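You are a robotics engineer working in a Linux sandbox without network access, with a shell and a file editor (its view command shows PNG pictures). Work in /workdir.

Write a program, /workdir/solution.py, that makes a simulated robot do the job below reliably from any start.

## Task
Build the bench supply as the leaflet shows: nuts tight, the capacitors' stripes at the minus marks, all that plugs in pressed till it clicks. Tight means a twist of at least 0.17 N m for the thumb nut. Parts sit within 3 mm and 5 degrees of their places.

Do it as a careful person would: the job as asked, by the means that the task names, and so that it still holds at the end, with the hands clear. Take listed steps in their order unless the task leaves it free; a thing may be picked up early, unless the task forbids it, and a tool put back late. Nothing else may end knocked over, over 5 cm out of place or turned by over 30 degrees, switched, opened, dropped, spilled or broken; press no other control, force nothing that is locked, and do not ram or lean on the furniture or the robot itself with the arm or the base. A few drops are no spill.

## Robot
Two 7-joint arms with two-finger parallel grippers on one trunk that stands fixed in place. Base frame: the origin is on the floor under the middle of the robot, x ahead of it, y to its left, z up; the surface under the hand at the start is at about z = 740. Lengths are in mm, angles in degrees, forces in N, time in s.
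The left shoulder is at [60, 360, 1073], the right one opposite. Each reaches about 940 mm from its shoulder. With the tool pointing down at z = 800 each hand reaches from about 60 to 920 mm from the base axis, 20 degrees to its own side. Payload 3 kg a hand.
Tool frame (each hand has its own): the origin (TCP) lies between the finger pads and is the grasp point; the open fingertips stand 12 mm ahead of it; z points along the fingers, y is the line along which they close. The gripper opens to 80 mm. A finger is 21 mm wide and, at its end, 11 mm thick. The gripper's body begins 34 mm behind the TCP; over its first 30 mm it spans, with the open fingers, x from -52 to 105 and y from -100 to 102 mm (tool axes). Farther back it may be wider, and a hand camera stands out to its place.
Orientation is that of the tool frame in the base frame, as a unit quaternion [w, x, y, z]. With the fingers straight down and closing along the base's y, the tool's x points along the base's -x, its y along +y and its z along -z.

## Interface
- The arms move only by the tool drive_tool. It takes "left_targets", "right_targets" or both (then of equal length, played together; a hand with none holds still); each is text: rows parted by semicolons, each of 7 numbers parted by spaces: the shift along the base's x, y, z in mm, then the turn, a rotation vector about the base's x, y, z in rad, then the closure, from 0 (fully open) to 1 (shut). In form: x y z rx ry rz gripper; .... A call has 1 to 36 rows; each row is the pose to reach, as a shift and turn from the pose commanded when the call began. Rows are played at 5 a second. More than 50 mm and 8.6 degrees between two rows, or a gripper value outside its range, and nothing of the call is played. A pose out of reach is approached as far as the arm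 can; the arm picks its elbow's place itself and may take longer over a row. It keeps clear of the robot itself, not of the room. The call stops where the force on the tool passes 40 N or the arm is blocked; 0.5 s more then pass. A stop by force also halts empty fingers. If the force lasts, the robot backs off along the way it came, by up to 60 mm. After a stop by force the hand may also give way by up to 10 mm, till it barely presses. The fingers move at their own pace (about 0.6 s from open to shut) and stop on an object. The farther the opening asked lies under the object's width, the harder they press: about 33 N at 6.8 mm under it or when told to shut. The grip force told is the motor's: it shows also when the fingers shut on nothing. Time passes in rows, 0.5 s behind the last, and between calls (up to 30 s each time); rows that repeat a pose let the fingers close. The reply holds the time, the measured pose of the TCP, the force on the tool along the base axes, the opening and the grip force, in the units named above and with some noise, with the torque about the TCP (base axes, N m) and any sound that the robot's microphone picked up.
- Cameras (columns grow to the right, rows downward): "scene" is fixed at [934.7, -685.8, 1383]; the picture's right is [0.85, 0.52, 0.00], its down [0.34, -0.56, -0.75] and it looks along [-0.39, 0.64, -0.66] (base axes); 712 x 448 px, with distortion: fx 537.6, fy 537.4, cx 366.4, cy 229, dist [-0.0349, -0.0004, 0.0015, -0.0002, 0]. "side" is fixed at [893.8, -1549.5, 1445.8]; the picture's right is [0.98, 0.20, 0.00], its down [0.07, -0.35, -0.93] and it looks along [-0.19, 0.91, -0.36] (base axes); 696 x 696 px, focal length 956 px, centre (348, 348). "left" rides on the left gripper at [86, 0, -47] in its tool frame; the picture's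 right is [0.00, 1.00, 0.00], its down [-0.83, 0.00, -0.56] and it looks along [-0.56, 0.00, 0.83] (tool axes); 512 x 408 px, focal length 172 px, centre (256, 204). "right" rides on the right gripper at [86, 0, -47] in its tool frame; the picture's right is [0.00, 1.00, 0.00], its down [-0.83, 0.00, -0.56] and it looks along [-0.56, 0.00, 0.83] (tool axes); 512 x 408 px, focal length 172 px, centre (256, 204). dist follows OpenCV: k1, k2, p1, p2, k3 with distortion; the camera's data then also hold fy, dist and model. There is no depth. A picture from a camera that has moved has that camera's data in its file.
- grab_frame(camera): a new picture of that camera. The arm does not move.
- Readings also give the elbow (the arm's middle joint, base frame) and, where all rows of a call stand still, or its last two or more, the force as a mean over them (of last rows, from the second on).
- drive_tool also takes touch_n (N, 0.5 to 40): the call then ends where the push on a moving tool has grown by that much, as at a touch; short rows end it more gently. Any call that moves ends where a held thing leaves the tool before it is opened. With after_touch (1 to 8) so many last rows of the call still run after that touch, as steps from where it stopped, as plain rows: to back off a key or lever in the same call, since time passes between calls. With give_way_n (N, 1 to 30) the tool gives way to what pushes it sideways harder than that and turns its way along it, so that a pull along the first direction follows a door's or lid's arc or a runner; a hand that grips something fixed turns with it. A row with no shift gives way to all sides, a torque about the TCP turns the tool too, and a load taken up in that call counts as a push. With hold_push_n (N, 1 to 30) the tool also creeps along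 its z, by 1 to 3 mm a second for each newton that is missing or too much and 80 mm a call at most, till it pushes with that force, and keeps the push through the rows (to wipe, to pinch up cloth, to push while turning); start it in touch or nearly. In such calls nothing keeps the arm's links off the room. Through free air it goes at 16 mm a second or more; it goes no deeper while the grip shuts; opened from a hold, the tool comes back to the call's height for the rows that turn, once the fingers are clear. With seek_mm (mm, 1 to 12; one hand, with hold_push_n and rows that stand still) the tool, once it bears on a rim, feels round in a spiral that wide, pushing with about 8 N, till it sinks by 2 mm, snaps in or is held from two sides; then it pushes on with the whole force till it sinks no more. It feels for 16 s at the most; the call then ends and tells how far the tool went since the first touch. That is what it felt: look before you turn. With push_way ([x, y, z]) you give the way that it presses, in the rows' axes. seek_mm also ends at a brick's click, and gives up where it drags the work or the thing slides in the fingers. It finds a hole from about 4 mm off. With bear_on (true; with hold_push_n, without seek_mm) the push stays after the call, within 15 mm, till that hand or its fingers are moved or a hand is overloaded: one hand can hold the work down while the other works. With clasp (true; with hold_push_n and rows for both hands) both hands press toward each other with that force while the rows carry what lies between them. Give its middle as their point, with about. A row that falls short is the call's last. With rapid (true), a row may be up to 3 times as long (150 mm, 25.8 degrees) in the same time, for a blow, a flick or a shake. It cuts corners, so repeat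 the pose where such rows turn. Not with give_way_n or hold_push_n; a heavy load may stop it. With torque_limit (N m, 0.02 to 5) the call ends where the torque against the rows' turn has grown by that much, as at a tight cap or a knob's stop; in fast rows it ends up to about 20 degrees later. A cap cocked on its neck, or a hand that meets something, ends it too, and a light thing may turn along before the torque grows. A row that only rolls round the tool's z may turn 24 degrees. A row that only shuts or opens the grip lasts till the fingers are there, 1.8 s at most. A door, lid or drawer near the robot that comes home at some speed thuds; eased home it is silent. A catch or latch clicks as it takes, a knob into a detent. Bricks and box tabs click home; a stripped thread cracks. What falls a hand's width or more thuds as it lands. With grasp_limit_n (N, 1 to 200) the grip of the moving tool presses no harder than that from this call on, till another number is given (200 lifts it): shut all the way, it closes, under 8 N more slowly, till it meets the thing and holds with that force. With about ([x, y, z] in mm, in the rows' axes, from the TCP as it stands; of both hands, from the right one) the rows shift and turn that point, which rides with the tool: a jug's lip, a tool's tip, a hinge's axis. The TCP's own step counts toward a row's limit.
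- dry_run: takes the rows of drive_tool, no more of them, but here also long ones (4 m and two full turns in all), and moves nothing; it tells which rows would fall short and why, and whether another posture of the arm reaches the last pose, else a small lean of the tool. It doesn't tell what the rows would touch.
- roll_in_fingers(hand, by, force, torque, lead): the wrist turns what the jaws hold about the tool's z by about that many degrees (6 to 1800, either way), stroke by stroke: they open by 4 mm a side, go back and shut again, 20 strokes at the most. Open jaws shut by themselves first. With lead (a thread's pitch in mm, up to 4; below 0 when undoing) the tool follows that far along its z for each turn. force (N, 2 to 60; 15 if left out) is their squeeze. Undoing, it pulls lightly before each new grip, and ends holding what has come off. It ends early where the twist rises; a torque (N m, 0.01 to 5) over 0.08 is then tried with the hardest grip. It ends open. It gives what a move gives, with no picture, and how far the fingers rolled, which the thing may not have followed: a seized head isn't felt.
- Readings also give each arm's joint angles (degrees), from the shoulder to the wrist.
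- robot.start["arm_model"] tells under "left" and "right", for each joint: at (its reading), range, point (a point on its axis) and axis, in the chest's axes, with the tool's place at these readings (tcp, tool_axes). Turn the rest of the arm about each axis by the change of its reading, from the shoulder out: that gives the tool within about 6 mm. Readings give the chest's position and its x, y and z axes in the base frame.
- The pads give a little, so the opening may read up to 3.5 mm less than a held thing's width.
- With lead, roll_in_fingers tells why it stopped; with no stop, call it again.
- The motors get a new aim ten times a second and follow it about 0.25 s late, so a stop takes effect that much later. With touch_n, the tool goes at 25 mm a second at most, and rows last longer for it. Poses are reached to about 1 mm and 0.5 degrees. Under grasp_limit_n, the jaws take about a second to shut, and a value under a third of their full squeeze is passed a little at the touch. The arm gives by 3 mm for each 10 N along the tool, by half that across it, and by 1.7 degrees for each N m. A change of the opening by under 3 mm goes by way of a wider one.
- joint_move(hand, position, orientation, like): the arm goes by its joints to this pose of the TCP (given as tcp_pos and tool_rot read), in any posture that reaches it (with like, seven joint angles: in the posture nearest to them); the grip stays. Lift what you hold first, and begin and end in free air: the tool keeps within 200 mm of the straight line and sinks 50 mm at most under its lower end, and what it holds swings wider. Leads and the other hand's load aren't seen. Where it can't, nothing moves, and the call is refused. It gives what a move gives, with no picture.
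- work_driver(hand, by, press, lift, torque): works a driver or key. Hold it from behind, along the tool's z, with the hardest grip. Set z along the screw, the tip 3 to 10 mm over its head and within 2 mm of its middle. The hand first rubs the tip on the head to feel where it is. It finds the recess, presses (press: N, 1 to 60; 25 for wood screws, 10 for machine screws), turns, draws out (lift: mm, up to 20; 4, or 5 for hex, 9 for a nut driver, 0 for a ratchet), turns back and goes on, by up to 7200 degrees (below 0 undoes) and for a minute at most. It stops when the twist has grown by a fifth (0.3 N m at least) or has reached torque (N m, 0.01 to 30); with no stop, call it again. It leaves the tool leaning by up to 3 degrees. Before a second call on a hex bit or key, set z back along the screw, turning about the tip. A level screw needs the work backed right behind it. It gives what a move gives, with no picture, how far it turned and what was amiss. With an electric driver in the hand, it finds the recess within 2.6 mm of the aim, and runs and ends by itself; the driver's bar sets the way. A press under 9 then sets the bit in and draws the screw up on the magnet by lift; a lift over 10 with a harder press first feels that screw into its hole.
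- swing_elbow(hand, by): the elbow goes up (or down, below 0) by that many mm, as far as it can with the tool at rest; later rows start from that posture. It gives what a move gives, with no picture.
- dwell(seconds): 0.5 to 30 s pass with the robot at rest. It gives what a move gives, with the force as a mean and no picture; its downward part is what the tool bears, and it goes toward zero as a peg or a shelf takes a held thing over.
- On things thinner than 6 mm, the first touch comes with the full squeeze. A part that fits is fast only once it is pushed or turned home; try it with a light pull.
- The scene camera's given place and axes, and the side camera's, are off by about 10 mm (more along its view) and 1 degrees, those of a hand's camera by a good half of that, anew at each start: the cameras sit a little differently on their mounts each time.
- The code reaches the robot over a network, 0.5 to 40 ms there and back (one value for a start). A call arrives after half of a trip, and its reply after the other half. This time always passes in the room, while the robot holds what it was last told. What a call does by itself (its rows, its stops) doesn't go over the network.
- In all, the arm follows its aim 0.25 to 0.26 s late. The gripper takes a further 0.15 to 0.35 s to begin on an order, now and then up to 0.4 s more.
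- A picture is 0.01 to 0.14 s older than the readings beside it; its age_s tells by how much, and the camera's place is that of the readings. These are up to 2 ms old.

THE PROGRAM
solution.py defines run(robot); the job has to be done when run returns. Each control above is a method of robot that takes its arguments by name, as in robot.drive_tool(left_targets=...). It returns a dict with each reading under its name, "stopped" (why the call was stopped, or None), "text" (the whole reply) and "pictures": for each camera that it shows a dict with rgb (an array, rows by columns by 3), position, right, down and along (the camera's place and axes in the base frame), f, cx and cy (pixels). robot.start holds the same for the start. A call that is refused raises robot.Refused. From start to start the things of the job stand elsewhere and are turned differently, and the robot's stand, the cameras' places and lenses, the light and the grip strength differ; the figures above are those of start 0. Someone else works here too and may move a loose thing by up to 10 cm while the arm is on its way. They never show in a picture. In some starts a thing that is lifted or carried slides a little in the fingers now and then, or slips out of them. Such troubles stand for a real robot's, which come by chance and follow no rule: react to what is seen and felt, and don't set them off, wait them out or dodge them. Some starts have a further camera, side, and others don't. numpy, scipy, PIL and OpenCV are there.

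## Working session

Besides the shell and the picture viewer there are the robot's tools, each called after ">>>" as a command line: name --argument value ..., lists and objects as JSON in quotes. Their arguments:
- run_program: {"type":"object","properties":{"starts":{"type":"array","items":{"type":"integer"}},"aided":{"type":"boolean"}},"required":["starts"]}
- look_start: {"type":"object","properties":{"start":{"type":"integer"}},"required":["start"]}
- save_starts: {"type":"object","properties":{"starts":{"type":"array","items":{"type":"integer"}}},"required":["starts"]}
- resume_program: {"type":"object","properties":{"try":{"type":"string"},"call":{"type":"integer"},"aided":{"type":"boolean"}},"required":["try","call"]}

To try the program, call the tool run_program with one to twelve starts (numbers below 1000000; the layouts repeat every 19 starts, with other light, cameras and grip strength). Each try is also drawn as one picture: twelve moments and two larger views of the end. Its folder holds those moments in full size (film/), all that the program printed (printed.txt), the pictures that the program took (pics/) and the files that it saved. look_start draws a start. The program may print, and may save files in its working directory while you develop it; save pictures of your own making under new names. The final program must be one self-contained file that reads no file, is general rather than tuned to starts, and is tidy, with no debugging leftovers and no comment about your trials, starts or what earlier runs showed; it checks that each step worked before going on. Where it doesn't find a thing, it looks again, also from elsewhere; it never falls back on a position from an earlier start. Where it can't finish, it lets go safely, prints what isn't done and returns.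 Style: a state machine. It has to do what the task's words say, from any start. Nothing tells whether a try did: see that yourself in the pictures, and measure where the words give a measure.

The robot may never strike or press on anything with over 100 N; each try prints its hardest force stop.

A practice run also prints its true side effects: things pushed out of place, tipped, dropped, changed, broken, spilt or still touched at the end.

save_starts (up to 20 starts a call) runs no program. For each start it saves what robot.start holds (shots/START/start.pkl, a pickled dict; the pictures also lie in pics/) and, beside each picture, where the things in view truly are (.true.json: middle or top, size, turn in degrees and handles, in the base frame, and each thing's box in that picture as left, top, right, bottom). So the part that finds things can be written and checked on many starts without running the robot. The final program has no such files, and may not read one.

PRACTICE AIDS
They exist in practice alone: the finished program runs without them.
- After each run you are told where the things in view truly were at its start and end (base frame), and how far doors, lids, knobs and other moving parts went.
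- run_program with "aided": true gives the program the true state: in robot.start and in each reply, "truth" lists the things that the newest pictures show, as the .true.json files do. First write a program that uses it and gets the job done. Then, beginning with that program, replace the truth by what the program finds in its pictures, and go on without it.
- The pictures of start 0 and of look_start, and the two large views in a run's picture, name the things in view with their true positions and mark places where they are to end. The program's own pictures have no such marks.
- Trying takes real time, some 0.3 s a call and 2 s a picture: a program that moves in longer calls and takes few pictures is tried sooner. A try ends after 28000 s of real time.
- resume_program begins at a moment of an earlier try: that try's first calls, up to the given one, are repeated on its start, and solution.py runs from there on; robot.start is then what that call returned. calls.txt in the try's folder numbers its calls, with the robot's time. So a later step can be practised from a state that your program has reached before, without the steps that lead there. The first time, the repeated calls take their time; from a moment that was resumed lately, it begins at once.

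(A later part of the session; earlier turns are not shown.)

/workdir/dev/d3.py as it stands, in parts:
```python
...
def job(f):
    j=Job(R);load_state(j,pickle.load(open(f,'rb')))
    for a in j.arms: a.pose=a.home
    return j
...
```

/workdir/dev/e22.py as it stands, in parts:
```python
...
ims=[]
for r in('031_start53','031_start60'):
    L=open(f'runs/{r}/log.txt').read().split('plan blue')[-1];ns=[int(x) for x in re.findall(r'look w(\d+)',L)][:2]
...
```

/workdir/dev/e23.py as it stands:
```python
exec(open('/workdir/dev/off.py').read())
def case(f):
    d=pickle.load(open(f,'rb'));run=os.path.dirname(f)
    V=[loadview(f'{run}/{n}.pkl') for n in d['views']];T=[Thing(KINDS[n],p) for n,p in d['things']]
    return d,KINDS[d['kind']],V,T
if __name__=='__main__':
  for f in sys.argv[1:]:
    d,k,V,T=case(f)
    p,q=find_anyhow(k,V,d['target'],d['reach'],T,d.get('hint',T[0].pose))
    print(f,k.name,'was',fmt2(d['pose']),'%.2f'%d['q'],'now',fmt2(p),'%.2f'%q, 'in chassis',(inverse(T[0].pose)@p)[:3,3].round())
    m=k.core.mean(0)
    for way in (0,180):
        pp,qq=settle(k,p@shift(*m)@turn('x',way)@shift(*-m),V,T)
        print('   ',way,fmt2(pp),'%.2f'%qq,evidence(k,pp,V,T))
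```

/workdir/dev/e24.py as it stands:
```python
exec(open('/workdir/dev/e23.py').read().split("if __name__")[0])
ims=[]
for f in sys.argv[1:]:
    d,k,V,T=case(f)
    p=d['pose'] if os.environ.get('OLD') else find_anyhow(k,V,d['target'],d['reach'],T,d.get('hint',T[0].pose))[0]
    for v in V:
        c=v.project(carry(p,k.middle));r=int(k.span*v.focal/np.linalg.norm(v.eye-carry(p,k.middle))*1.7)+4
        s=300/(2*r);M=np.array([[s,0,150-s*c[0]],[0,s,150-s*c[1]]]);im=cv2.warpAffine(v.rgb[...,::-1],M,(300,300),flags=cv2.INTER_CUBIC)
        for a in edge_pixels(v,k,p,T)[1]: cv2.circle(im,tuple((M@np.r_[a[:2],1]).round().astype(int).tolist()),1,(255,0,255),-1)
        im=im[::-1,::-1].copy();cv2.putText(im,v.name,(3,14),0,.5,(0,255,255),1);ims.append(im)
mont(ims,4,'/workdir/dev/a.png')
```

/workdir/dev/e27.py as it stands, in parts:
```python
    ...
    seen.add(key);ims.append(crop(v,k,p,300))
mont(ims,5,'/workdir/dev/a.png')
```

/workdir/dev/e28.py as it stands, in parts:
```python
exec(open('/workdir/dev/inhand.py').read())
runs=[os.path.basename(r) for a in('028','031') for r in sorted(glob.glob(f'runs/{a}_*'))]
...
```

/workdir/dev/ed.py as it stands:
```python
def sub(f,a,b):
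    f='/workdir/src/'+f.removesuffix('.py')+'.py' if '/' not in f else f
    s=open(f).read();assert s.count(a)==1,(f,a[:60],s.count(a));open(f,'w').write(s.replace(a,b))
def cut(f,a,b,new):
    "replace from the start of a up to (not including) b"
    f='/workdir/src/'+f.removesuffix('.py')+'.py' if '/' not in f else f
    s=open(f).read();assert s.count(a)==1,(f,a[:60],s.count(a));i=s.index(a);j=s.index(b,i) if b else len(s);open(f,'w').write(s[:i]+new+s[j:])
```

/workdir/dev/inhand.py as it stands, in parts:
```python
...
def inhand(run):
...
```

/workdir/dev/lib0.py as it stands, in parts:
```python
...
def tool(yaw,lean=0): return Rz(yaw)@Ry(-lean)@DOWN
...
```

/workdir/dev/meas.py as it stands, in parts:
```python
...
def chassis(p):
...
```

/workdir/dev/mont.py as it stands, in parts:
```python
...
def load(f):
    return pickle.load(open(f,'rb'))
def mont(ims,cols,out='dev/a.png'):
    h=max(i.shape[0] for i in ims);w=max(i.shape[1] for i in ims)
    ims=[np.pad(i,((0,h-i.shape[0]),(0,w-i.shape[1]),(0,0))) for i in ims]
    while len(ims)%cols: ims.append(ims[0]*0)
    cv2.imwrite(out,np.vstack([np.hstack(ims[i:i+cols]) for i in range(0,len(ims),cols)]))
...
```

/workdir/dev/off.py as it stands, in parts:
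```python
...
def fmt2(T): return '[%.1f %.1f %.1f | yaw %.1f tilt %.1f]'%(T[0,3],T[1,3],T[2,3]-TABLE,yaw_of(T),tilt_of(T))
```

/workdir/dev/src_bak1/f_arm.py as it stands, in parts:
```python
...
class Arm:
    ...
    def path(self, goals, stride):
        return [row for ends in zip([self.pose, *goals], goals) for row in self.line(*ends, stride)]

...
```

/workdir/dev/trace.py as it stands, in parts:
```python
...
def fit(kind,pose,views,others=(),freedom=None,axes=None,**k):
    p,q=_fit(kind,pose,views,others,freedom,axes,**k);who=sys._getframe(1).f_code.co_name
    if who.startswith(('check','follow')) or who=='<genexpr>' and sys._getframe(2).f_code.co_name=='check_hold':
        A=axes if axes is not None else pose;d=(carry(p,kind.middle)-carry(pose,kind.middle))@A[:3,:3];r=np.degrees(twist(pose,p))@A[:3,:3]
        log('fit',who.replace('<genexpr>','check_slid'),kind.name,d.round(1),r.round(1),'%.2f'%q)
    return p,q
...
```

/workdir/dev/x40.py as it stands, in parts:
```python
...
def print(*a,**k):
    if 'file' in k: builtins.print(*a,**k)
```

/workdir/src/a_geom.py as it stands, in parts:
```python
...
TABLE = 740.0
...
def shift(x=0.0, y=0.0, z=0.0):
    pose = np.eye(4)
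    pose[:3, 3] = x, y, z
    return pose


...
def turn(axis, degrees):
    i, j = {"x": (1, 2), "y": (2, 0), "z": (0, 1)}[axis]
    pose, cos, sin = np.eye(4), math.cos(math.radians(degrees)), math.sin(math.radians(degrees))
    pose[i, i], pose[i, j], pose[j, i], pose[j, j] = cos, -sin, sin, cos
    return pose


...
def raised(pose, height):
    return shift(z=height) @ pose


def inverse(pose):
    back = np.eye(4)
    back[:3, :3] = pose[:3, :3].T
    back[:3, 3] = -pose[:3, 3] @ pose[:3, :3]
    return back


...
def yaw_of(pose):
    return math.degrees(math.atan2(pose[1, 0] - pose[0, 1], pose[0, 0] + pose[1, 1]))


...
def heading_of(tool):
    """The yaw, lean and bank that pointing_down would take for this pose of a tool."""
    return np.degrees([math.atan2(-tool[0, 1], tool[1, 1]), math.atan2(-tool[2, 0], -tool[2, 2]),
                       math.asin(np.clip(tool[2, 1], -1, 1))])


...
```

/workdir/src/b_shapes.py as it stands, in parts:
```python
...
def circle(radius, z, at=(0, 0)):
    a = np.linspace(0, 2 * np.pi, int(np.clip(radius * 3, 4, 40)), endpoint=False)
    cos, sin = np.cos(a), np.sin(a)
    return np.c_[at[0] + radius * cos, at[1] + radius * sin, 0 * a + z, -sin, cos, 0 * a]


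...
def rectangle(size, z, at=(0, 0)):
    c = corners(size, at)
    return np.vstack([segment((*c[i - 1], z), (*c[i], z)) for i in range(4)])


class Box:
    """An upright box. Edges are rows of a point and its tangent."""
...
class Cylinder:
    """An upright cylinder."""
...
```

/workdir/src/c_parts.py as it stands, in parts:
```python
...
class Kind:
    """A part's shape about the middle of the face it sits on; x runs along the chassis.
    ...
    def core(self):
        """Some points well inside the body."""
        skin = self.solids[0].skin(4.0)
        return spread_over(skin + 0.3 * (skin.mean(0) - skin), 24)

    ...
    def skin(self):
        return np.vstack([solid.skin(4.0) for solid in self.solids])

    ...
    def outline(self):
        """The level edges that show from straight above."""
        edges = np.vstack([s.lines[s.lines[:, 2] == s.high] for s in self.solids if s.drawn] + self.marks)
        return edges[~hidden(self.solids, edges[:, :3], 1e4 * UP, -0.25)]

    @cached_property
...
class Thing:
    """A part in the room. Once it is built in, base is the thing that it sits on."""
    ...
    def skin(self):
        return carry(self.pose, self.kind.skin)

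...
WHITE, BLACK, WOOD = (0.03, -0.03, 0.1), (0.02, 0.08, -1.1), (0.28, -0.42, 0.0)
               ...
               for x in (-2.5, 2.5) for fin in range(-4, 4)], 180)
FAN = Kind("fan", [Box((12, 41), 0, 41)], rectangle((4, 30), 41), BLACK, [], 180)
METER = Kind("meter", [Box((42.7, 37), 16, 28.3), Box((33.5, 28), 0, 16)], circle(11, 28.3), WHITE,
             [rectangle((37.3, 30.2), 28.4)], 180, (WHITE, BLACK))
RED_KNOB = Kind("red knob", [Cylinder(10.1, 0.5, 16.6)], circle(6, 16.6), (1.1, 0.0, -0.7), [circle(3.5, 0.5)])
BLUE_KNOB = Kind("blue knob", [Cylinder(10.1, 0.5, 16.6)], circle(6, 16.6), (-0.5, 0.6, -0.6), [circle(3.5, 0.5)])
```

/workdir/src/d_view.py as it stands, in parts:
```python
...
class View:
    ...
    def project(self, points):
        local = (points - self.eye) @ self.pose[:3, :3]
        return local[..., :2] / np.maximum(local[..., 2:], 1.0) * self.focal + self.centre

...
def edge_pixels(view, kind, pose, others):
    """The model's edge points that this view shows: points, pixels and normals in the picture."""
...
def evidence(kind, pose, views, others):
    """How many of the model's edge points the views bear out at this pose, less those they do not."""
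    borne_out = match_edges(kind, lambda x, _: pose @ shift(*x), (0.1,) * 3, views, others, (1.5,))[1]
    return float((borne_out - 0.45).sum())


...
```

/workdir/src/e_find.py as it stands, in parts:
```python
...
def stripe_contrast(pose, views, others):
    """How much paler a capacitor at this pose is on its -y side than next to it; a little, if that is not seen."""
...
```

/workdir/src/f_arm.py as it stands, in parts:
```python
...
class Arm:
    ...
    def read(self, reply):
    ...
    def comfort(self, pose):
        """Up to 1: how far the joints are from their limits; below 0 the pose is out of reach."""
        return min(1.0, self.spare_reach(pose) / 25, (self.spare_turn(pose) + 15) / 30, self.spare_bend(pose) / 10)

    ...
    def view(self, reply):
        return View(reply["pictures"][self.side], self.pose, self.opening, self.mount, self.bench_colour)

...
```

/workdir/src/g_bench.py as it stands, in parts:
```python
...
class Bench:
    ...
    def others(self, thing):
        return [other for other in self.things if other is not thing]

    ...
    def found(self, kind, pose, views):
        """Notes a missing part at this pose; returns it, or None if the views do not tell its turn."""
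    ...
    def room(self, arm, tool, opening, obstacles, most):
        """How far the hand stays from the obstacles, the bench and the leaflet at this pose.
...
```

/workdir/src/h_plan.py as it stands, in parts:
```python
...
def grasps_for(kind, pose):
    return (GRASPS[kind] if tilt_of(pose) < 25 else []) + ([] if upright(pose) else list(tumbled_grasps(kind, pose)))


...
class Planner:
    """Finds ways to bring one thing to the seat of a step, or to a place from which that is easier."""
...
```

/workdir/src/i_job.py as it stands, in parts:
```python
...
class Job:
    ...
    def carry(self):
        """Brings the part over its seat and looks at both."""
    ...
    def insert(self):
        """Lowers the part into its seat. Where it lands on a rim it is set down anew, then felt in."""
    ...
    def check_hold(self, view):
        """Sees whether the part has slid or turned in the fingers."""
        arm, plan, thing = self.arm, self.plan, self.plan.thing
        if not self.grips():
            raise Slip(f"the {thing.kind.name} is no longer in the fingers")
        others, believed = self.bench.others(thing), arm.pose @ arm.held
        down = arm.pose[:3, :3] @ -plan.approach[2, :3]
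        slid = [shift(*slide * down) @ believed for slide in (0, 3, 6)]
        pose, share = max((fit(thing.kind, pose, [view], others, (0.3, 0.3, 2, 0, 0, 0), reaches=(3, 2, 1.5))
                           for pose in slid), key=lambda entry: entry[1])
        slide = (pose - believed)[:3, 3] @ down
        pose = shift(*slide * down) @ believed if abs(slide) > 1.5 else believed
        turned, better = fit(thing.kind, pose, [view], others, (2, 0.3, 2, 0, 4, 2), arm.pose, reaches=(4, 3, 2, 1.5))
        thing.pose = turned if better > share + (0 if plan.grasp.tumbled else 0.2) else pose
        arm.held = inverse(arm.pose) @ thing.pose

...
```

```bash
cd /workdir && cat dev/inhand.py; cat > dev/e29.py <<'E'
exec(open('/workdir/dev/inhand.py').read())
D=[e for r in ('031_start53','031_start60','031_start50','031_start46') for e in inhand(r) if e[0] in (RED_KNOB,BLUE_KNOB)]
ims=[]
for k,p,v,v0,p0,lean in D:
  for pp,vv in((p0,v0),(p,v)):
    c=vv.project(carry(pp,k.middle));r=26
    s=260/(2*r);M=np.array([[s,0,130-s*c[0]],[0,s,130-s*c[1]]]);im=cv2.warpAffine(vv.rgb[...,::-1],M,(260,260),flags=cv2.INTER_CUBIC)
    for a in edge_pixels(vv,k,pp,[])[1]: cv2.circle(im,tuple((M@np.r_[a[:2],1]).round().astype(int).tolist()),1,(0,255,0),-1)
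    im=im[::-1,::-1].copy();cv2.putText(im,'%s %.0f'%(vv.name,lean),(3,14),0,.5,(0,255,255),1);ims.append(im)
mont(ims,4,'/workdir/dev/a.png')
E
OMP_NUM_THREADS=1 python3 dev/e29.py
```

```text
exec(open('/workdir/dev/off.py').read())
def inhand(run):
    "(kind, pose believed without slide, view at carry, view at pick, pose at pick) for plain upright carries"
    L=open(f'/workdir/runs/{run}/log.txt').read().split('\nplan ')[1:];out=[]
    for b in L:
        m=re.match(r'([a-z ]+) ([A-Z]+) (\w+) .* w (\d+) skew (\S+) z (\S+) lean (\S+)->(\S+) bank .* yaw (\S+)->(\S+) open .*\[(\S+) (\S+) (\S+) \| yaw (\S+) tilt (\S+)\]',b)
        looks=re.findall(r'look w(\d+)',b.split('>> insert')[0])
        if not m or float(m[15])>1 or m[5]!='0' or len(looks)!=2 or '!!' in b.split('>> insert')[0]: continue
        k=KINDS[m[1]];v0,v1=W(run,int(looks[0])),W(run,int(looks[1]))
        p=placed(float(m[11]),float(m[12]),TABLE+float(m[13]),float(m[14]));j=re.search(r'judge pick .*\[(.*)\] (\S+) ',b)
        p=p@placed(*map(float,j[1].split()),float(j[2]))
        g=re.search(r'grasp_limit_n.*-> (\S+) (\S+) (\S+) F',b);T=v0.tool.copy();T[:3,3]=float(g[1]),float(g[2]),TABLE+float(g[3])
        held=inverse(T)@p
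        if k not in(BOARD,PANEL,FAN): held[1,3]=0
        out.append((k,v1.tool@held,v1,v0,p,float(m[7])))
    return out
def crop(v,k,p,S=380,T=(),dots=True):
    c=v.project(carry(p,k.middle));r=int(k.span*v.focal/np.linalg.norm(v.eye-carry(p,k.middle))*1.25)+4
    s=S/(2*r);M=np.array([[s,0,S/2-s*c[0]],[0,s,S/2-s*c[1]]]);im=cv2.warpAffine(v.rgb[...,::-1],M,(S,S),flags=cv2.INTER_CUBIC)
    im=(255*(im/255.)**.7).astype(np.uint8)
    if dots:
        for a in edge_pixels(v,k,p,T)[1]: cv2.circle(im,tuple((M@np.r_[a[:2],1]).round().astype(int).tolist()),1,(0,255,0),-1)
    im=im[::-1,::-1].copy();cv2.putText(im,v.name,(3,14),0,.5,(0,255,255),1);return im
```

View /workdir/dev/a.png

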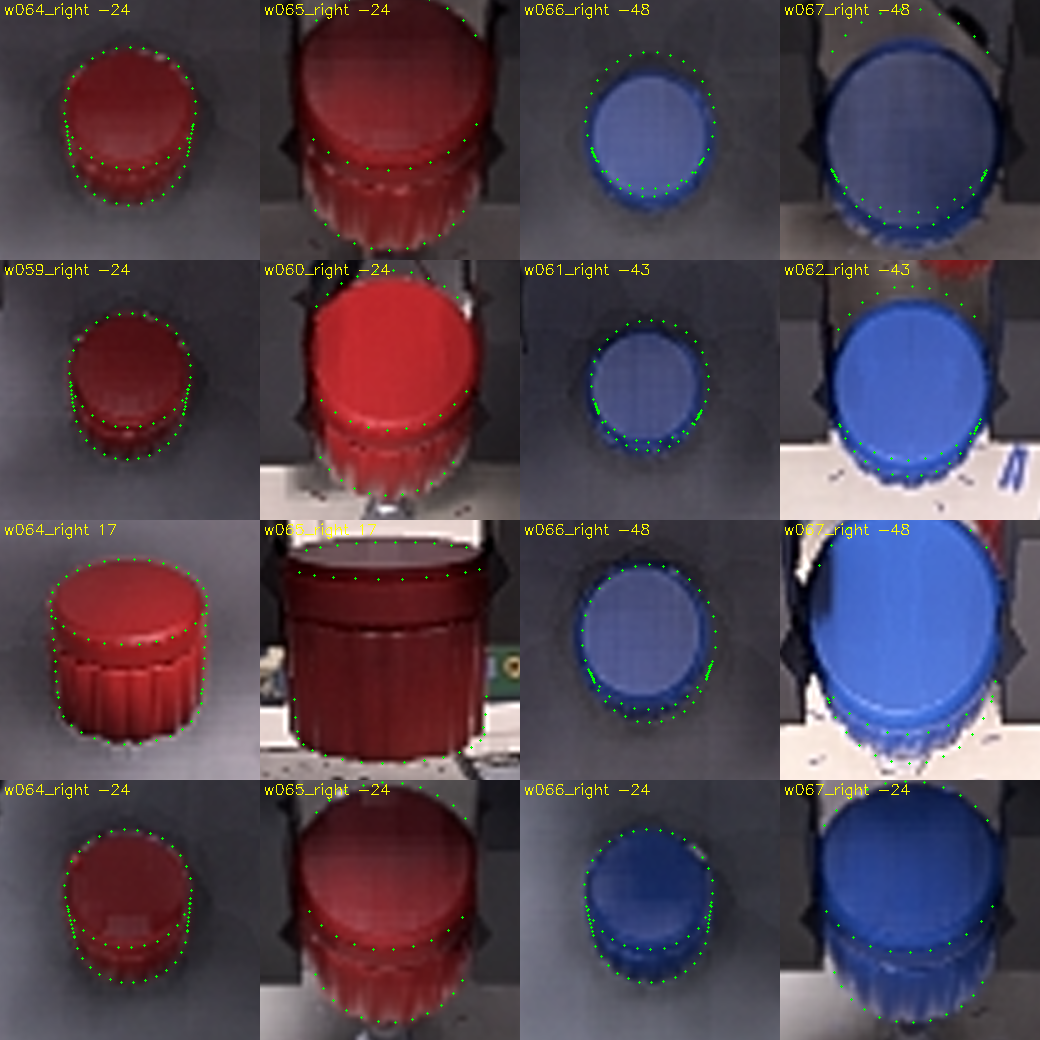

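```bash
cd /workdir && cat > dev/e30.py <<'E'
exec(open('/workdir/dev/inhand.py').read())
runs=[os.path.basename(r) for a in('028','031') for r in sorted(glob.glob(f'runs/{a}_*'))]
D=[e for r in runs for e in inhand(r) if e[0] in (RED_KNOB,BLUE_KNOB)]
M={'old':([Cylinder(10.1,.5,16.6)],[]),
 'two':([Cylinder(10.5,.4,12),Cylinder(9.1,12,16.8)],[]),
 'mark':([Cylinder(10.3,.4,15.9)],[circle(9.1,16.8)]),
 'mark2':([Cylinder(10.1,.4,15.9)],[circle(9.1,16.8)]),
 'mark3':([Cylinder(10.4,.4,13,drawn=False),Cylinder(9.9,13,16,drawn=False)],[circle(9.1,16.8),circle(10.4,.4)]),
 'cone':([Cylinder(10.3,.4,14.5),Cylinder(9.1,14.5,16.8,drawn=False)],[circle(9.1,16.8)]),
 'nine':([Cylinder(9.8,.4,16.5)],[]),
}
for name,(S,K) in M.items():
    k=Kind('k',S,circle(6,16.6),RED_KNOB.colour,K);out=[]
    for _,p,v,v0,p0,lean in D:
        best=max((fit(k,p0@shift(*d),[v0],(),reaches=(3,2,1.5)) for d in [(0,0,0)]),key=lambda e:e[1])
        d=(inverse(p0)@best[0])[:3,3];w=p0[:3,:3]@d;T=v0.tool;dl=w@T[:3,:3];dl[1]=0
        b=shift(*v.tool[:3,:3]@dl)@p
        pose,q=max((fit(k,raised(b,-s),[v],(),(.3,.3,2,0,0,0),reaches=(3,2,1.5)) for s in(0,3,6)),key=lambda e:e[1])
        out.append((lean,best[1],b[2,3]-pose[2,3],q))
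    o=np.array(out);fl=o[:,0]<-35
    print(name,'pick q %.2f hand q %.2f'%(o[:,1].mean(),o[:,3].mean()),'flat',o[fl,2].round(1),'steep',np.sort(o[~fl,2]).round(1)[[0,1,2,8,15,-4,-3,-2,-1]])
E
OMP_NUM_THREADS=1 python3 dev/e30.py
```

```text
old pick q 0.85 hand q 0.79 flat [0.8 8.6 7. ] steep [-0.4 -0.3 -0.3  0.1  0.4  1.   1.   1.1  3.5]
two pick q 0.76 hand q 0.77 flat [-1.   7.8  2.3] steep [-0.6 -0.6 -0.4 -0.2  0.   0.5  0.5  0.6  0.8]
mark pick q 0.83 hand q 0.75 flat [0.1 6.9 3. ] steep [-0.6 -0.5 -0.4 -0.2  0.   0.9  0.9  1.1  1.2]
mark2 pick q 0.81 hand q 0.77 flat [-0.5  8.2  2.2] steep [-0.6 -0.5 -0.5 -0.3 -0.1  0.4  0.6  0.7  0.8]
mark3 pick q 0.82 hand q 0.85 flat [ 0.9 -1.1  2.4] steep [-0.6 -0.5 -0.5 -0.1  0.1  0.4  0.5  0.9  1.1]
cone pick q 0.81 hand q 0.71 flat [0.2 8.3 6.3] steep [-0.8 -0.7 -0.7 -0.4  0.   0.5  0.7  1.   1.9]
nine pick q 0.79 hand q 0.75 flat [-1.5  5.7  7.8] steep [-0.9 -0.7 -0.5 -0.3 -0.   1.7  2.   2.6  2.7]
```

```bash
cd /workdir && python3 - <<'E'
import sys;sys.path.insert(0,'dev')
from ed import *
cut('c_parts.py','RED_KNOB = Kind(',None,'''RED_KNOB, BLUE_KNOB = (
    Kind(name, [Cylinder(10.2, 0.4, 15.9)], circle(6, 16.8), colour, [circle(9.1, 16.8), circle(3.5, 0.4)])
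    for name, colour in (("red knob", (1.1, 0.0, -0.7)), ("blue knob", (-0.5, 0.6, -0.6))))


''')
sub('c_parts.py','''FAN = Kind("fan", [Box((12, 41), 0, 41)], rectangle((4, 30), 41), BLACK, [], 180)''',
'''FAN = Kind("fan", [Box((12, 41), 0, 41)], rectangle((4, 30), 41), BLACK,
           [circle(radius, x)[:, (2, 0, 1, 5, 3, 4)] + (0, 0, 20.5, 0, 0, 0) for radius in (8.5, 18) for x in (-6, 6)], 180)''')
sub('c_parts.py','''        edges = np.vstack([s.lines[s.lines[:, 2] == s.high] for s in self.solids if s.drawn] + self.marks)
''','''        edges = np.vstack([s.lines[s.lines[:, 2] == s.high] for s in self.solids if s.drawn]
                          + [mark for mark in self.marks if not mark[:, 5].any()])
''')
sub('i_job.py','''        slid = [shift(*slide * down) @ believed for slide in (0, 3, 6)]
''','''        sight = carry(believed, thing.kind.middle) - view.eye
        end_on = sight @ down > 0.93 * np.linalg.norm(sight)
        slid = [shift(*slide * down) @ believed for slide in ((0,) if end_on else (0, 3, 6))]
''')
E
cat > dev/e31.py <<'E'
# planner on a located drop case
exec(open('/workdir/dev/d3.py').read().split("if __name__")[0])
exec(open('/workdir/dev/e23.py').read().split("if __name__")[0].split('\n',1)[1])
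def dropjob(f,pose=None):
    d,k,V,T=case(f);run=os.path.dirname(f);st=sorted(glob.glob(run+'/st_*.pkl'),key=os.path.getmtime);st=[s for s in st if os.path.getmtime(s)<=os.path.getmtime(f)] or st
    j=job(st[-1]);b=j.bench;b.things=T;b.chassis=T[0]
    while j.todo[0].kind is not k: j.todo.pop(0)
    for t in T:
        if t.kind is k: t.base=T[0]
    t=b.found(k,d['pose'] if pose is None else pose,V)
    if t is None: print('not oriented');t=Thing(k,d['pose']);T.append(t)
    j.located=t;return j,t,V
def draw(j,t,half=150):
    im=np.full((800,800,3),255,np.uint8);s=400/half;c=t.pose[:2,3];F=turn('z',yaw_of(j.bench.chassis.pose))[:2,:2]
    for o in j.bench.things:
        for p in o.skin():
            x,y=(p[:2]-c)@F*s;g=int(np.clip(200-3*(p[2]-TABLE),0,200));cv2.circle(im,(int(400+x),int(400-y)),1,(0,0,255) if o is t else (g,g,0),-1)
    return im
if __name__=='__main__':
  ims=[]
  for f in sys.argv[1:]:
    j,t,V=dropjob(f);P=Planner(j.bench,j.arms,t,j.todo[0]);G=grasps_for(t.kind,t.pose);print(f,t.kind.name,fmt2(t.pose),len(G),'grasps')
    R=[]
    for g in G:
        for a in j.arms:
            T=t.pose@g.approach;R.append((j.bench.room(a,T,g.span+5,P.obstacles,10.),a.comfort(T),a.side,heading_of(T).round(),g.width,[(o.kind.name,round(r,1)) for o in j.bench.others(t) for r in[j.bench.room(a,T,g.span+5,o.skin(),10.)] if r<2 and len(G)<60]))
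    for r in sorted(R,key=lambda r:-r[0]+100*(r[1]<0))[:6]: print('   room %.1f comfort %.2f'%r[:2],*r[2:])
    ims.append(cv2.resize(draw(j,t),None,fx=.6,fy=.6,interpolation=cv2.INTER_AREA))
  mont(ims,3,'/workdir/dev/a.png')
E
OMP_NUM_THREADS=1 python3 dev/e31.py runs/032_start100/any_w044.pkl runs/032_start102/any_w044.pkl runs/032_start101/any_w117.pkl runs/032_start103/any_w120.pkl runs/028_start34/any_w049.pkl
```

```text
runs/032_start100/any_w044.pkl clamp disc [528.7 52.7 12.0 | yaw -9.5 tilt 180.0] 144 grasps
   room -1.4 comfort 1.00 right [114. -39.   0.] 43.6 []
   room -1.4 comfort 1.00 right [134. -39.   0.] 43.6 []
   room -1.6 comfort 1.00 right [114. -46.   0.] 43.6 []
   room -1.6 comfort 0.69 left [-66.  31.  -0.] 43.6 []
   room -1.6 comfort 0.59 right [-66.  31.  -0.] 43.6 []
   room -1.7 comfort 1.00 right [-46.  31.   0.] 43.6 []Traceback (most recent call last):
  File "/workdir/dev/e31.py", line 22, in <module>
    j,t,V=dropjob(f);P=Planner(j.bench,j.arms,t,j.todo[0]);G=grasps_for(t.kind,t.pose);print(f,t.kind.name,fmt2(t.pose),len(G),'grasps')
          ~~~~~~~^^^
  File "/workdir/dev/e31.py", line 6, in dropjob
    j=job(st[-1]);b=j.bench;b.things=T;b.chassis=T[0]
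  File "<string>", line 12, in job
  File "/workdir/src/i_job.py", line 41, in __init__
    self.arms = [Arm(robot, side, self.sounds) for side in ("right", "left")]
                 ~~~^^^^^^^^^^^^^^^^^^^^^^^^^^
  File "/workdir/src/f_arm.py", line 52, in __init__
    self.read(robot.start)
              ^^^^^^^^^^^
AttributeError: 'list' object has no attribute 'start'. Did you mean: 'sort'?
```

View /workdir/dev/a.png

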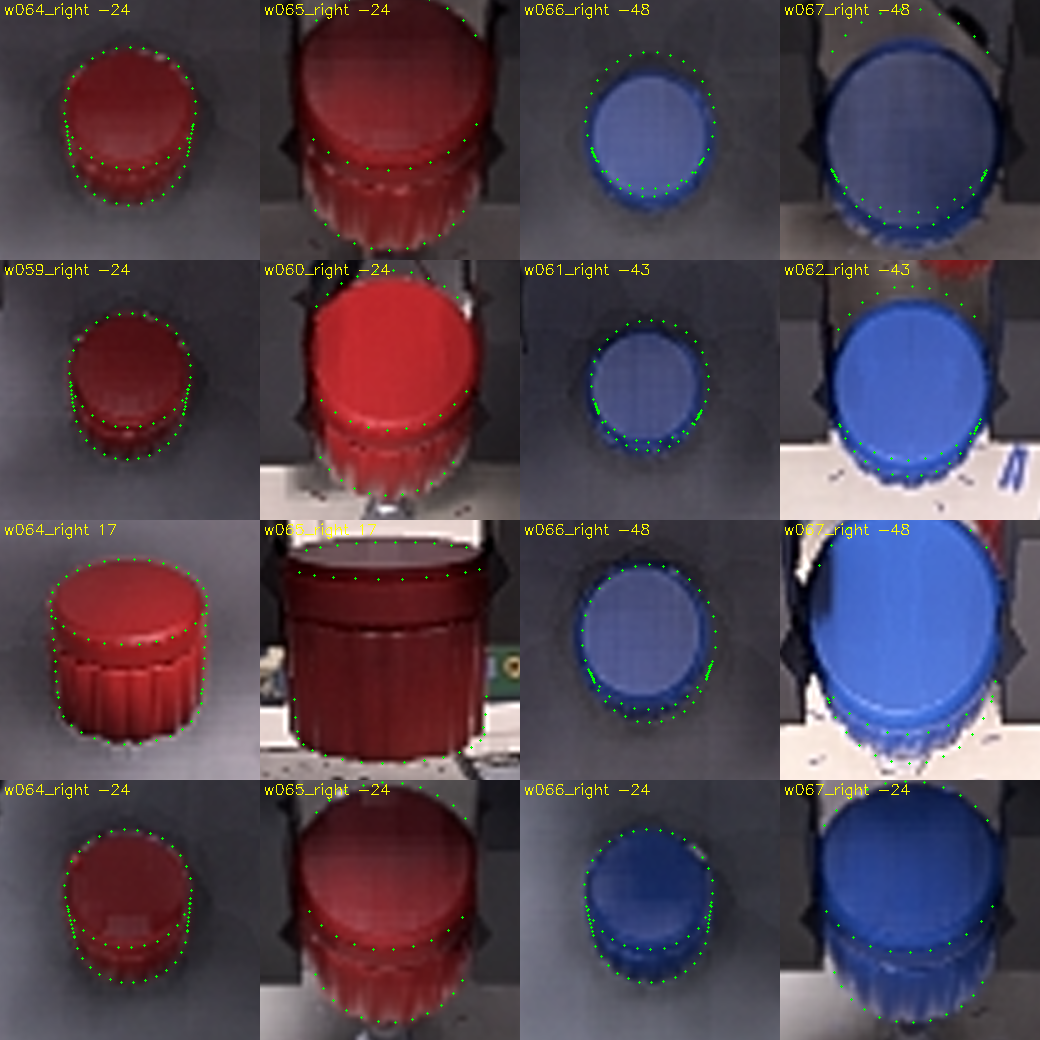

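```bash
cd /workdir && sed -i 's/    R=\[\]/    Q=[]/; s/;R.append(/;Q.append(/; s/sorted(R,key/sorted(Q,key/' dev/e31.py && OMP_NUM_THREADS=1 python3 dev/e31.py runs/032_start100/any_w044.pkl runs/032_start102/any_w044.pkl runs/032_start101/any_w117.pkl runs/032_start103/any_w120.pkl runs/028_start34/any_w049.pkl
```

```text
runs/032_start100/any_w044.pkl clamp disc [528.7 52.7 12.0 | yaw -9.5 tilt 180.0] 144 grasps
   room -1.4 comfort 1.00 right [114. -39.   0.] 43.6 []
   room -1.4 comfort 1.00 right [134. -39.   0.] 43.6 []
   room -1.6 comfort 1.00 right [114. -46.   0.] 43.6 []
   room -1.6 comfort 0.69 left [-66.  31.  -0.] 43.6 []
   room -1.6 comfort 0.59 right [-66.  31.  -0.] 43.6 []
   room -1.7 comfort 1.00 right [-46.  31.   0.] 43.6 []
runs/032_start102/any_w044.pkl clamp disc [494.3 9.3 22.1 | yaw -166.0 tilt 180.0] 144 grasps
   room 2.6 comfort 1.00 right [58.  0. -0.] 43.6 []
   room 0.6 comfort 1.00 left [-122.    0.    0.] 43.6 []
   room -0.5 comfort 1.00 left [58. 15. -0.] 43.6 []
   room -0.5 comfort 1.00 right [58. 15. -0.] 43.6 []
   room -1.0 comfort 1.00 left [-122.  -15.    0.] 43.6 []
   room -1.0 comfort 0.83 right [-122.  -15.    0.] 43.6 []
runs/032_start101/any_w117.pkl capacitor [749.3 -294.7 21.3 | yaw -175.0 tilt 90.0] 48 grasps
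   room -2.2 comfort 1.00 right [134. -15.   0.] 21.8 [('relay', -2.2)]
   room -2.9 comfort 1.00 right [-46.  25.  20.] 21.8 [('low rack', -2.9)]
   room -3.0 comfort 1.00 right [-46.   0. -20.] 21.8 [('heat sink', -30.1), ('relay', -0.3), ('fuse carrier', -20.3), ('high rack', -7.7), ('low rack', -3.0)]
   room -3.0 comfort 1.00 right [134.  31. -20.] 21.8 [('chassis', 0.4), ('board', 0.4), ('panel', 0.4), ('transformer', 0.4), ('heat sink', -11.7), ('relay', 0.4), ('fuse carrier', 0.4), ('capacitor', -5.0), ('rectifier', 0.4), ('meter', 0.4), ('fan', 0.4), ('red knob', 0.4), ('blue knob', 0.4), ('high rack', 0.4), ('low rack', -3.0), ('test rig', 0.4), ("board's stand", 0.4), ('spacer', 0.4), ('spacer', 0.4), ('clamp disc', 0.4), ('thumb nut', 0.4), ('thumb nut', 0.4), ('thumb nut', 0.4)]
   room -3.1 comfort 1.00 right [134.  25. -20.] 21.8 [('heat sink', -7.7), ('capacitor', -3.1), ('low rack', -3.1)]
   room -3.1 comfort 1.00 right [134.   0.  20.] 21.8 [('heat sink', -25.1), ('fuse carrier', -13.8), ('high rack', -7.4), ('low rack', -3.1)]
runs/032_start103/any_w120.pkl capacitor [612.0 -136.3 17.7 | yaw -83.6 tilt 90.0] 48 grasps
   room 0.9 comfort 1.00 right [129.  25.   0.] 21.8 [('chassis', 0.9)]
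   room 0.7 comfort 1.00 right [129.   0.   0.] 21.8 [('chassis', 0.7)]
   room 0.7 comfort 1.00 left [129.   0.   0.] 21.8 [('chassis', 0.7)]
   room 0.5 comfort 1.00 right [129. -15.   0.] 21.8 [('chassis', 0.5)]
   room 0.5 comfort 1.00 left [129. -15.   0.] 21.8 [('chassis', 0.5)]
   room 0.3 comfort 1.00 right [129.  15.   0.] 21.8 [('chassis', 0.3)]
runs/028_start34/any_w049.pkl thumb nut [583.4 -11.7 13.9 | yaw -130.0 tilt 53.3] 50 grasps
   room -3.1 comfort 1.00 left [-141.  -53.  -16.] 23.8 [('chassis', -3.1), ('board', -3.1), ('panel', -3.1), ('transformer', -3.1), ('clamp disc', -3.1), ('heat sink', -3.1), ('relay', -3.1), ('fuse carrier', -3.1), ('capacitor', -3.1), ('capacitor', -3.1), ('rectifier', -3.1), ('meter', -3.1), ('thumb nut', -3.1), ('thumb nut', -3.1), ('spacer', -3.1), ('spacer', -3.1), ('fan', -3.1), ('red knob', -3.1), ('blue knob', -3.1), ('high rack', -3.1), ('low rack', -3.1), ('test rig', -3.1), ("board's stand", -3.1)]
   room -4.5 comfort 1.00 left [26.  0. -0.] 23.8 [('chassis', -8.9), ('transformer', -4.2), ('clamp disc', -4.5)]
   room -4.5 comfort 1.00 right [26.  0. -0.] 23.8 [('chassis', -15.8), ('transformer', -4.2), ('clamp disc', -4.5)]
   room -4.8 comfort 1.00 left [-154.   -0.    0.] 23.8 [('chassis', -15.4), ('transformer', -4.2), ('clamp disc', -4.8)]
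   room -4.8 comfort 1.00 right [-154.   -0.    0.] 23.8 [('chassis', -8.5), ('transformer', -4.2), ('clamp disc', -4.8)]
   room -4.9 comfort 1.00 left [-166.   25.   16.] 23.8 [('chassis', -10.5), ('panel', -9.0), ('transformer', -4.8), ('clamp disc', -4.9)]
```

View /workdir/dev/a.png

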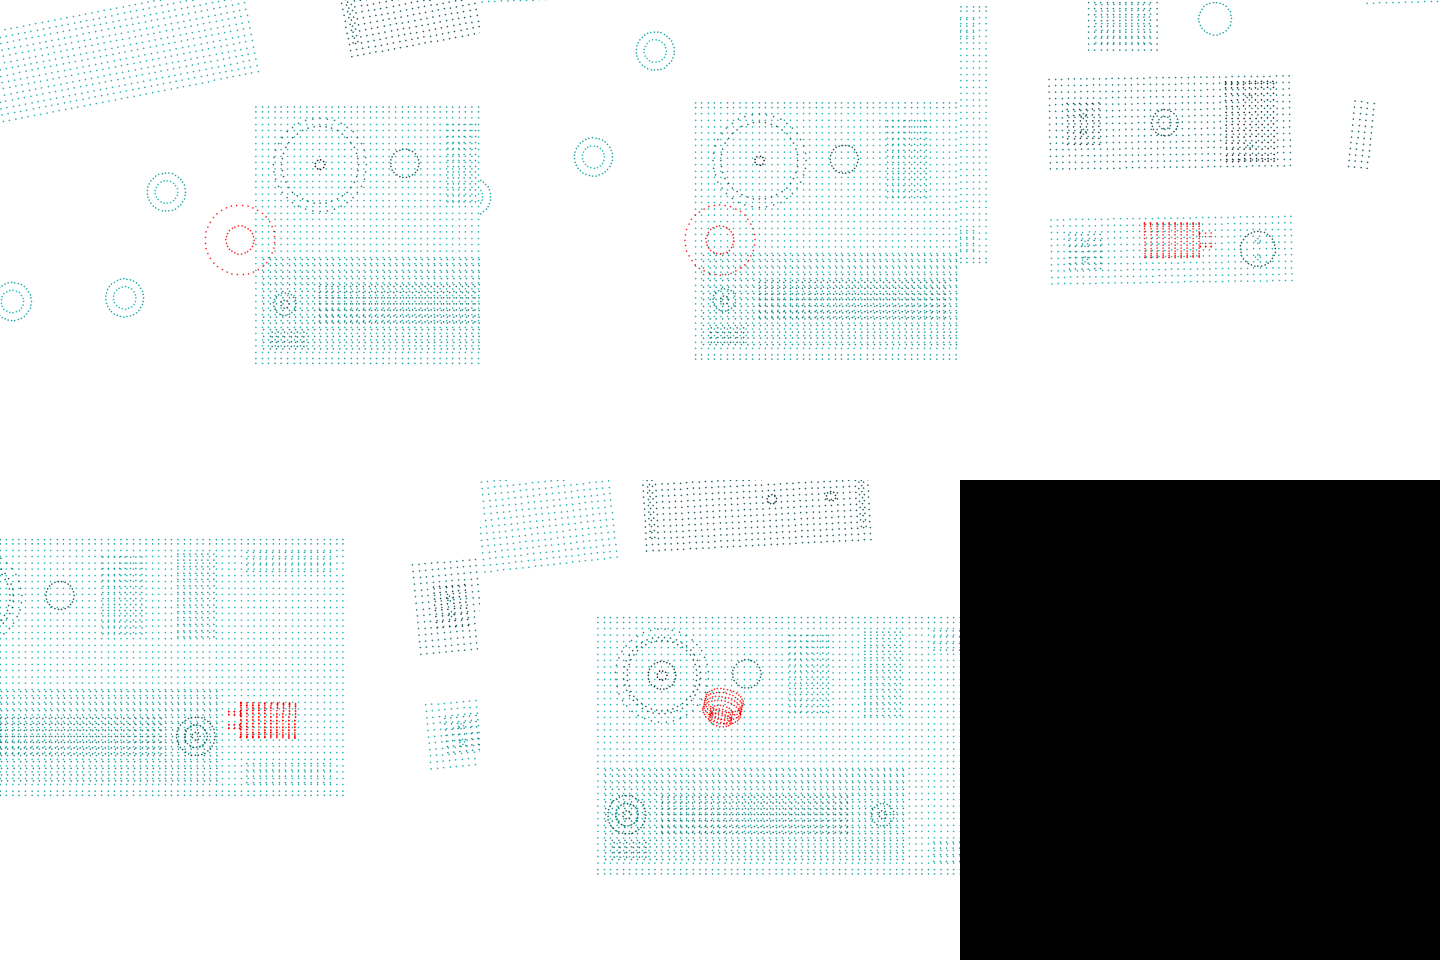

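```bash
cd /workdir && OLD=1 OMP_NUM_THREADS=1 python3 dev/e24.py runs/032_start102/any_w044.pkl runs/032_start101/any_w117.pkl runs/032_start103/any_w095.pkl runs/032_start103/any_w120.pkl
```

```text
(no output)
```

View /workdir/dev/a.png

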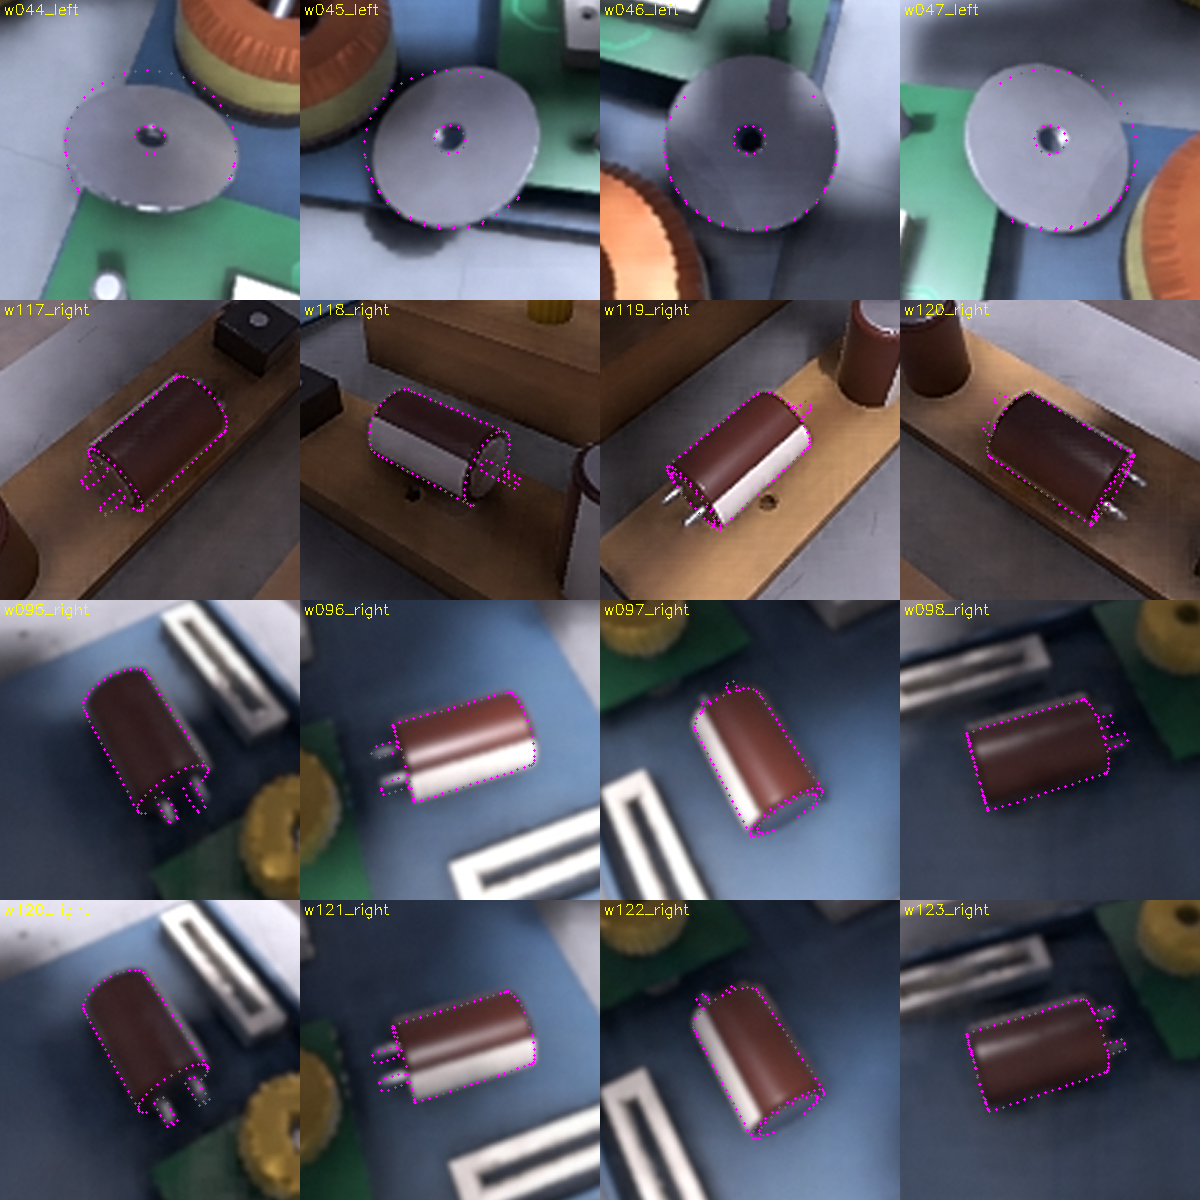

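```bash
cd /workdir && ls runs/*/any_*.pkl | wc -l; python3 - <<'E'
import glob,pickle,collections
c=collections.defaultdict(list)
for f in sorted(glob.glob('runs/*/any_*.pkl')):
    d=pickle.load(open(f,'rb'))
    if d['q']>.4 and d['pose'][2,2]<.99: c[d['kind']].append(f[5:-4].replace('start','').replace('any_w',''))
for k,v in c.items(): print(k,v)
E
ls runs/023_start*/drops.pkl; grep -l drops.pkl dev/*.py; cat > dev/e32.py <<'E'
exec(open('/workdir/dev/e23.py').read().split("if __name__")[0])
for f in sys.argv[1:]:
    d,k,V,T=case(f);p0=d['pose'];m=k.core.mean(0);print(f)
    for flip in (0,180):
        p=p0@shift(*m)@turn('x',flip)@shift(*-m)
        print(' c',' '.join('%4.1f'%stripe_contrast(p@turn('z',r),V,T) for r in range(0,360,12)))
        print(' e',' '.join('%4.0f'%evidence(k,p@turn('z',r),V,T) for r in range(0,360,12)))
E
OMP_NUM_THREADS=1 python3 dev/e32.py runs/032_start101/any_w117.pkl runs/032_start103/any_w095.pkl runs/032_start103/any_w120.pkl
```

```text
299
red knob ['024_0/050', '024_0/054', '024_0/058', '024_0/062', '024_0/066', '024_0/070', '024_0/074', '024_0/079', '024_7/093', '024_7/113', '024_7/117', '024_7/181', '024_7/182', '024_7/186', '024_7/190', '024_7/194', '024_7/198', '024_7/206', '024_7/209', '024_7/213', '024_7/217', '024_7/228', '024_7/232', '024_7/236', '024_7/240', '024_7/283', '024_7/287', '024_7/303', '024_7/319']
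spacer ['024_7/019', '026_20/022', '032_101/027']
fan ['024_7/063', '024_7/068', '025_0/001', '025_0/009', '025_0/013', '025_0/017', '025_0/021', '025_0/037', '025_0/041', '025_0/045', '025_1/001', '025_1/009', '025_1/013', '025_1/017', '025_1/021', '025_1/025', '025_1/029', '025_1/033', '025_1/037', '025_1/041', '025_1/045', '025_12/001', '025_5/005', '025_5/009', '025_5/013', '025_5/017', '025_5/021', '025_5/025', '025_5/029', '025_5/033', '025_5/037', '025_5/041', '025_7/001', '025_7/005', '025_7/010', '025_8/005', '025_8/009', '025_8/013', '025_8/017', '025_8/021', '025_8/025', '025_8/029', '025_8/033', '025_8/037', '025_8/041', '025_8/045', '025_9/001', '025_9/005', '025_9/009', '025_9/013', '025_9/017', '025_9/021', '025_9/025', '025_9/029', '025_9/033', '025_9/037', '025_9/041', '025_9/045', '028_36/052', '028_36/056', '028_36/060', '028_36/064', '028_36/068', '028_36/072', '028_36/076', '028_36/080', '028_36/084', '028_36/088', '028_36/092', '028_36/096', '028_37/058', '028_37/074', '028_37/079', '028_37/084', '028_37/089', '031_39/062', '031_46/054', '031_55/054', '031_55/070', '031_55/075', '031_55/080', '031_56/054']
blue knob ['025_3/011', '025_3/015', '028_31/063']
thumb nut ['028_33/039', '028_33/043', '028_34/045', '028_34/049', '028_34/053', '028_34/057', '028_34/061', '028_34/065', '028_34/069', '028_34/073', '028_34/077', '028_34/081', '028_34/085', '028_34/089', '032_100/049', '032_100/053', '032_101/065', '032_101/069', '032_101/074', '032_101/079', '032_101/083', '032_101/087', '032_101/092', '032_102/073', '032_103/051', '032_103/055', '032_103/060']
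relay ['031_39/045', '031_39/049', '032_101/143', '032_101/147', '032_103/125', '032_103/130', '032_103/134']
clamp disc ['032_100/040', '032_100/044', '032_102/040', '032_102/044', '032_102/048', '032_102/052', '032_102/060']
capacitor ['032_101/113', '032_101/117', '032_101/130', '032_103/091', '032_103/095', '032_103/107', '032_103/111', '032_103/116', '032_103/120']
runs/023_start0/drops.pkl
runs/023_start1/drops.pkl
runs/023_start6/drops.pkl
runs/023_start9/drops.pkl
dev/e9.py
dev/x22.py
runs/032_start101/any_w117.pkl
 c -0.2 -0.2 -0.2 -0.2  0.0 -0.0 -0.1 -0.4 -0.4 -0.4 -0.3  0.3  0.3  0.3  0.3  0.3  0.3  0.3  0.3  0.3  0.3  0.3  0.3  0.3  0.3 -0.4  0.2  0.6  0.6  0.0
 e   97   85   79   87   84   83   87   82   85   86   84   82   84   76   80   97   85   79   87   84   83   87   82   85   86   84   82   84   76   80
 c  0.3  0.3  0.3  0.3  0.3 -0.3 -0.3 -0.4 -0.3 -0.1 -0.0 -0.0 -0.2 -0.2 -0.2 -0.2 -0.1  0.6  0.6  0.2 -0.4  0.3  0.3  0.3  0.3  0.3  0.3  0.3  0.3  0.3
 e   94  107  101   97   99  102  106  103   99   89   97   91  102   96   98   94  107  101   97   99  102  106  103   99   89   97   91  102   96   98
runs/032_start103/any_w095.pkl
 c -0.1 -0.1 -0.2 -0.3 -0.2 -0.2 -0.2 -0.0 -0.0  0.1  0.5  0.4  0.3  0.3  0.3  0.3  0.3  0.3  0.3  0.3  0.3  0.3  0.3  0.3  0.3  0.3  0.3  0.3  0.1 -0.1
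 e   80   72   69   68   72   68   67   70   80   77   82   78   83   83   85   80   72   69   68   72   68   67   70   80   77   82   78   83   83   85
 c  0.3  0.3  0.3  0.3  0.4  0.5  0.2 -0.0 -0.0 -0.2 -0.2 -0.2 -0.3 -0.2 -0.1 -0.1 -0.0  0.1  0.3  0.3  0.3  0.3  0.3  0.3  0.3  0.3  0.3  0.3  0.3  0.3
 e   50   44   40   36   40   42   42   44   44   47   44   43   46   39   47   50   44   40   36   40   42   42   44   44   47   44   43   46   39   47
runs/032_start103/any_w120.pkl
 c  0.3  0.3 -0.1 -0.1 -0.2 -0.2 -0.2 -0.2 -0.2 -0.3 -0.2 -0.1 -0.0  0.3  0.4  0.4  0.2  0.3  0.3  0.3  0.3  0.3  0.3  0.3  0.3  0.3  0.3  0.3  0.3  0.3
 e   88   87   74   77   80   75   72   73   81   80   68   72   72   90   98   88   87   74   77   80   75   72   73   81   80   68   72   72   90   98
 c  0.4  0.4  0.4 -0.0 -0.1 -0.2 -0.3 -0.2 -0.2 -0.2 -0.1 -0.1 -0.1 -0.1  0.3  0.3  0.3  0.3  0.3  0.3  0.3  0.3  0.3  0.3  0.3  0.3  0.3  0.3  0.3  0.2
 e   48   53   51   54   54   58   56   53   52   54   54   54   53   53   52   48   53   51   54   54   58   56   53   52   54   54   54   53   53   52
```

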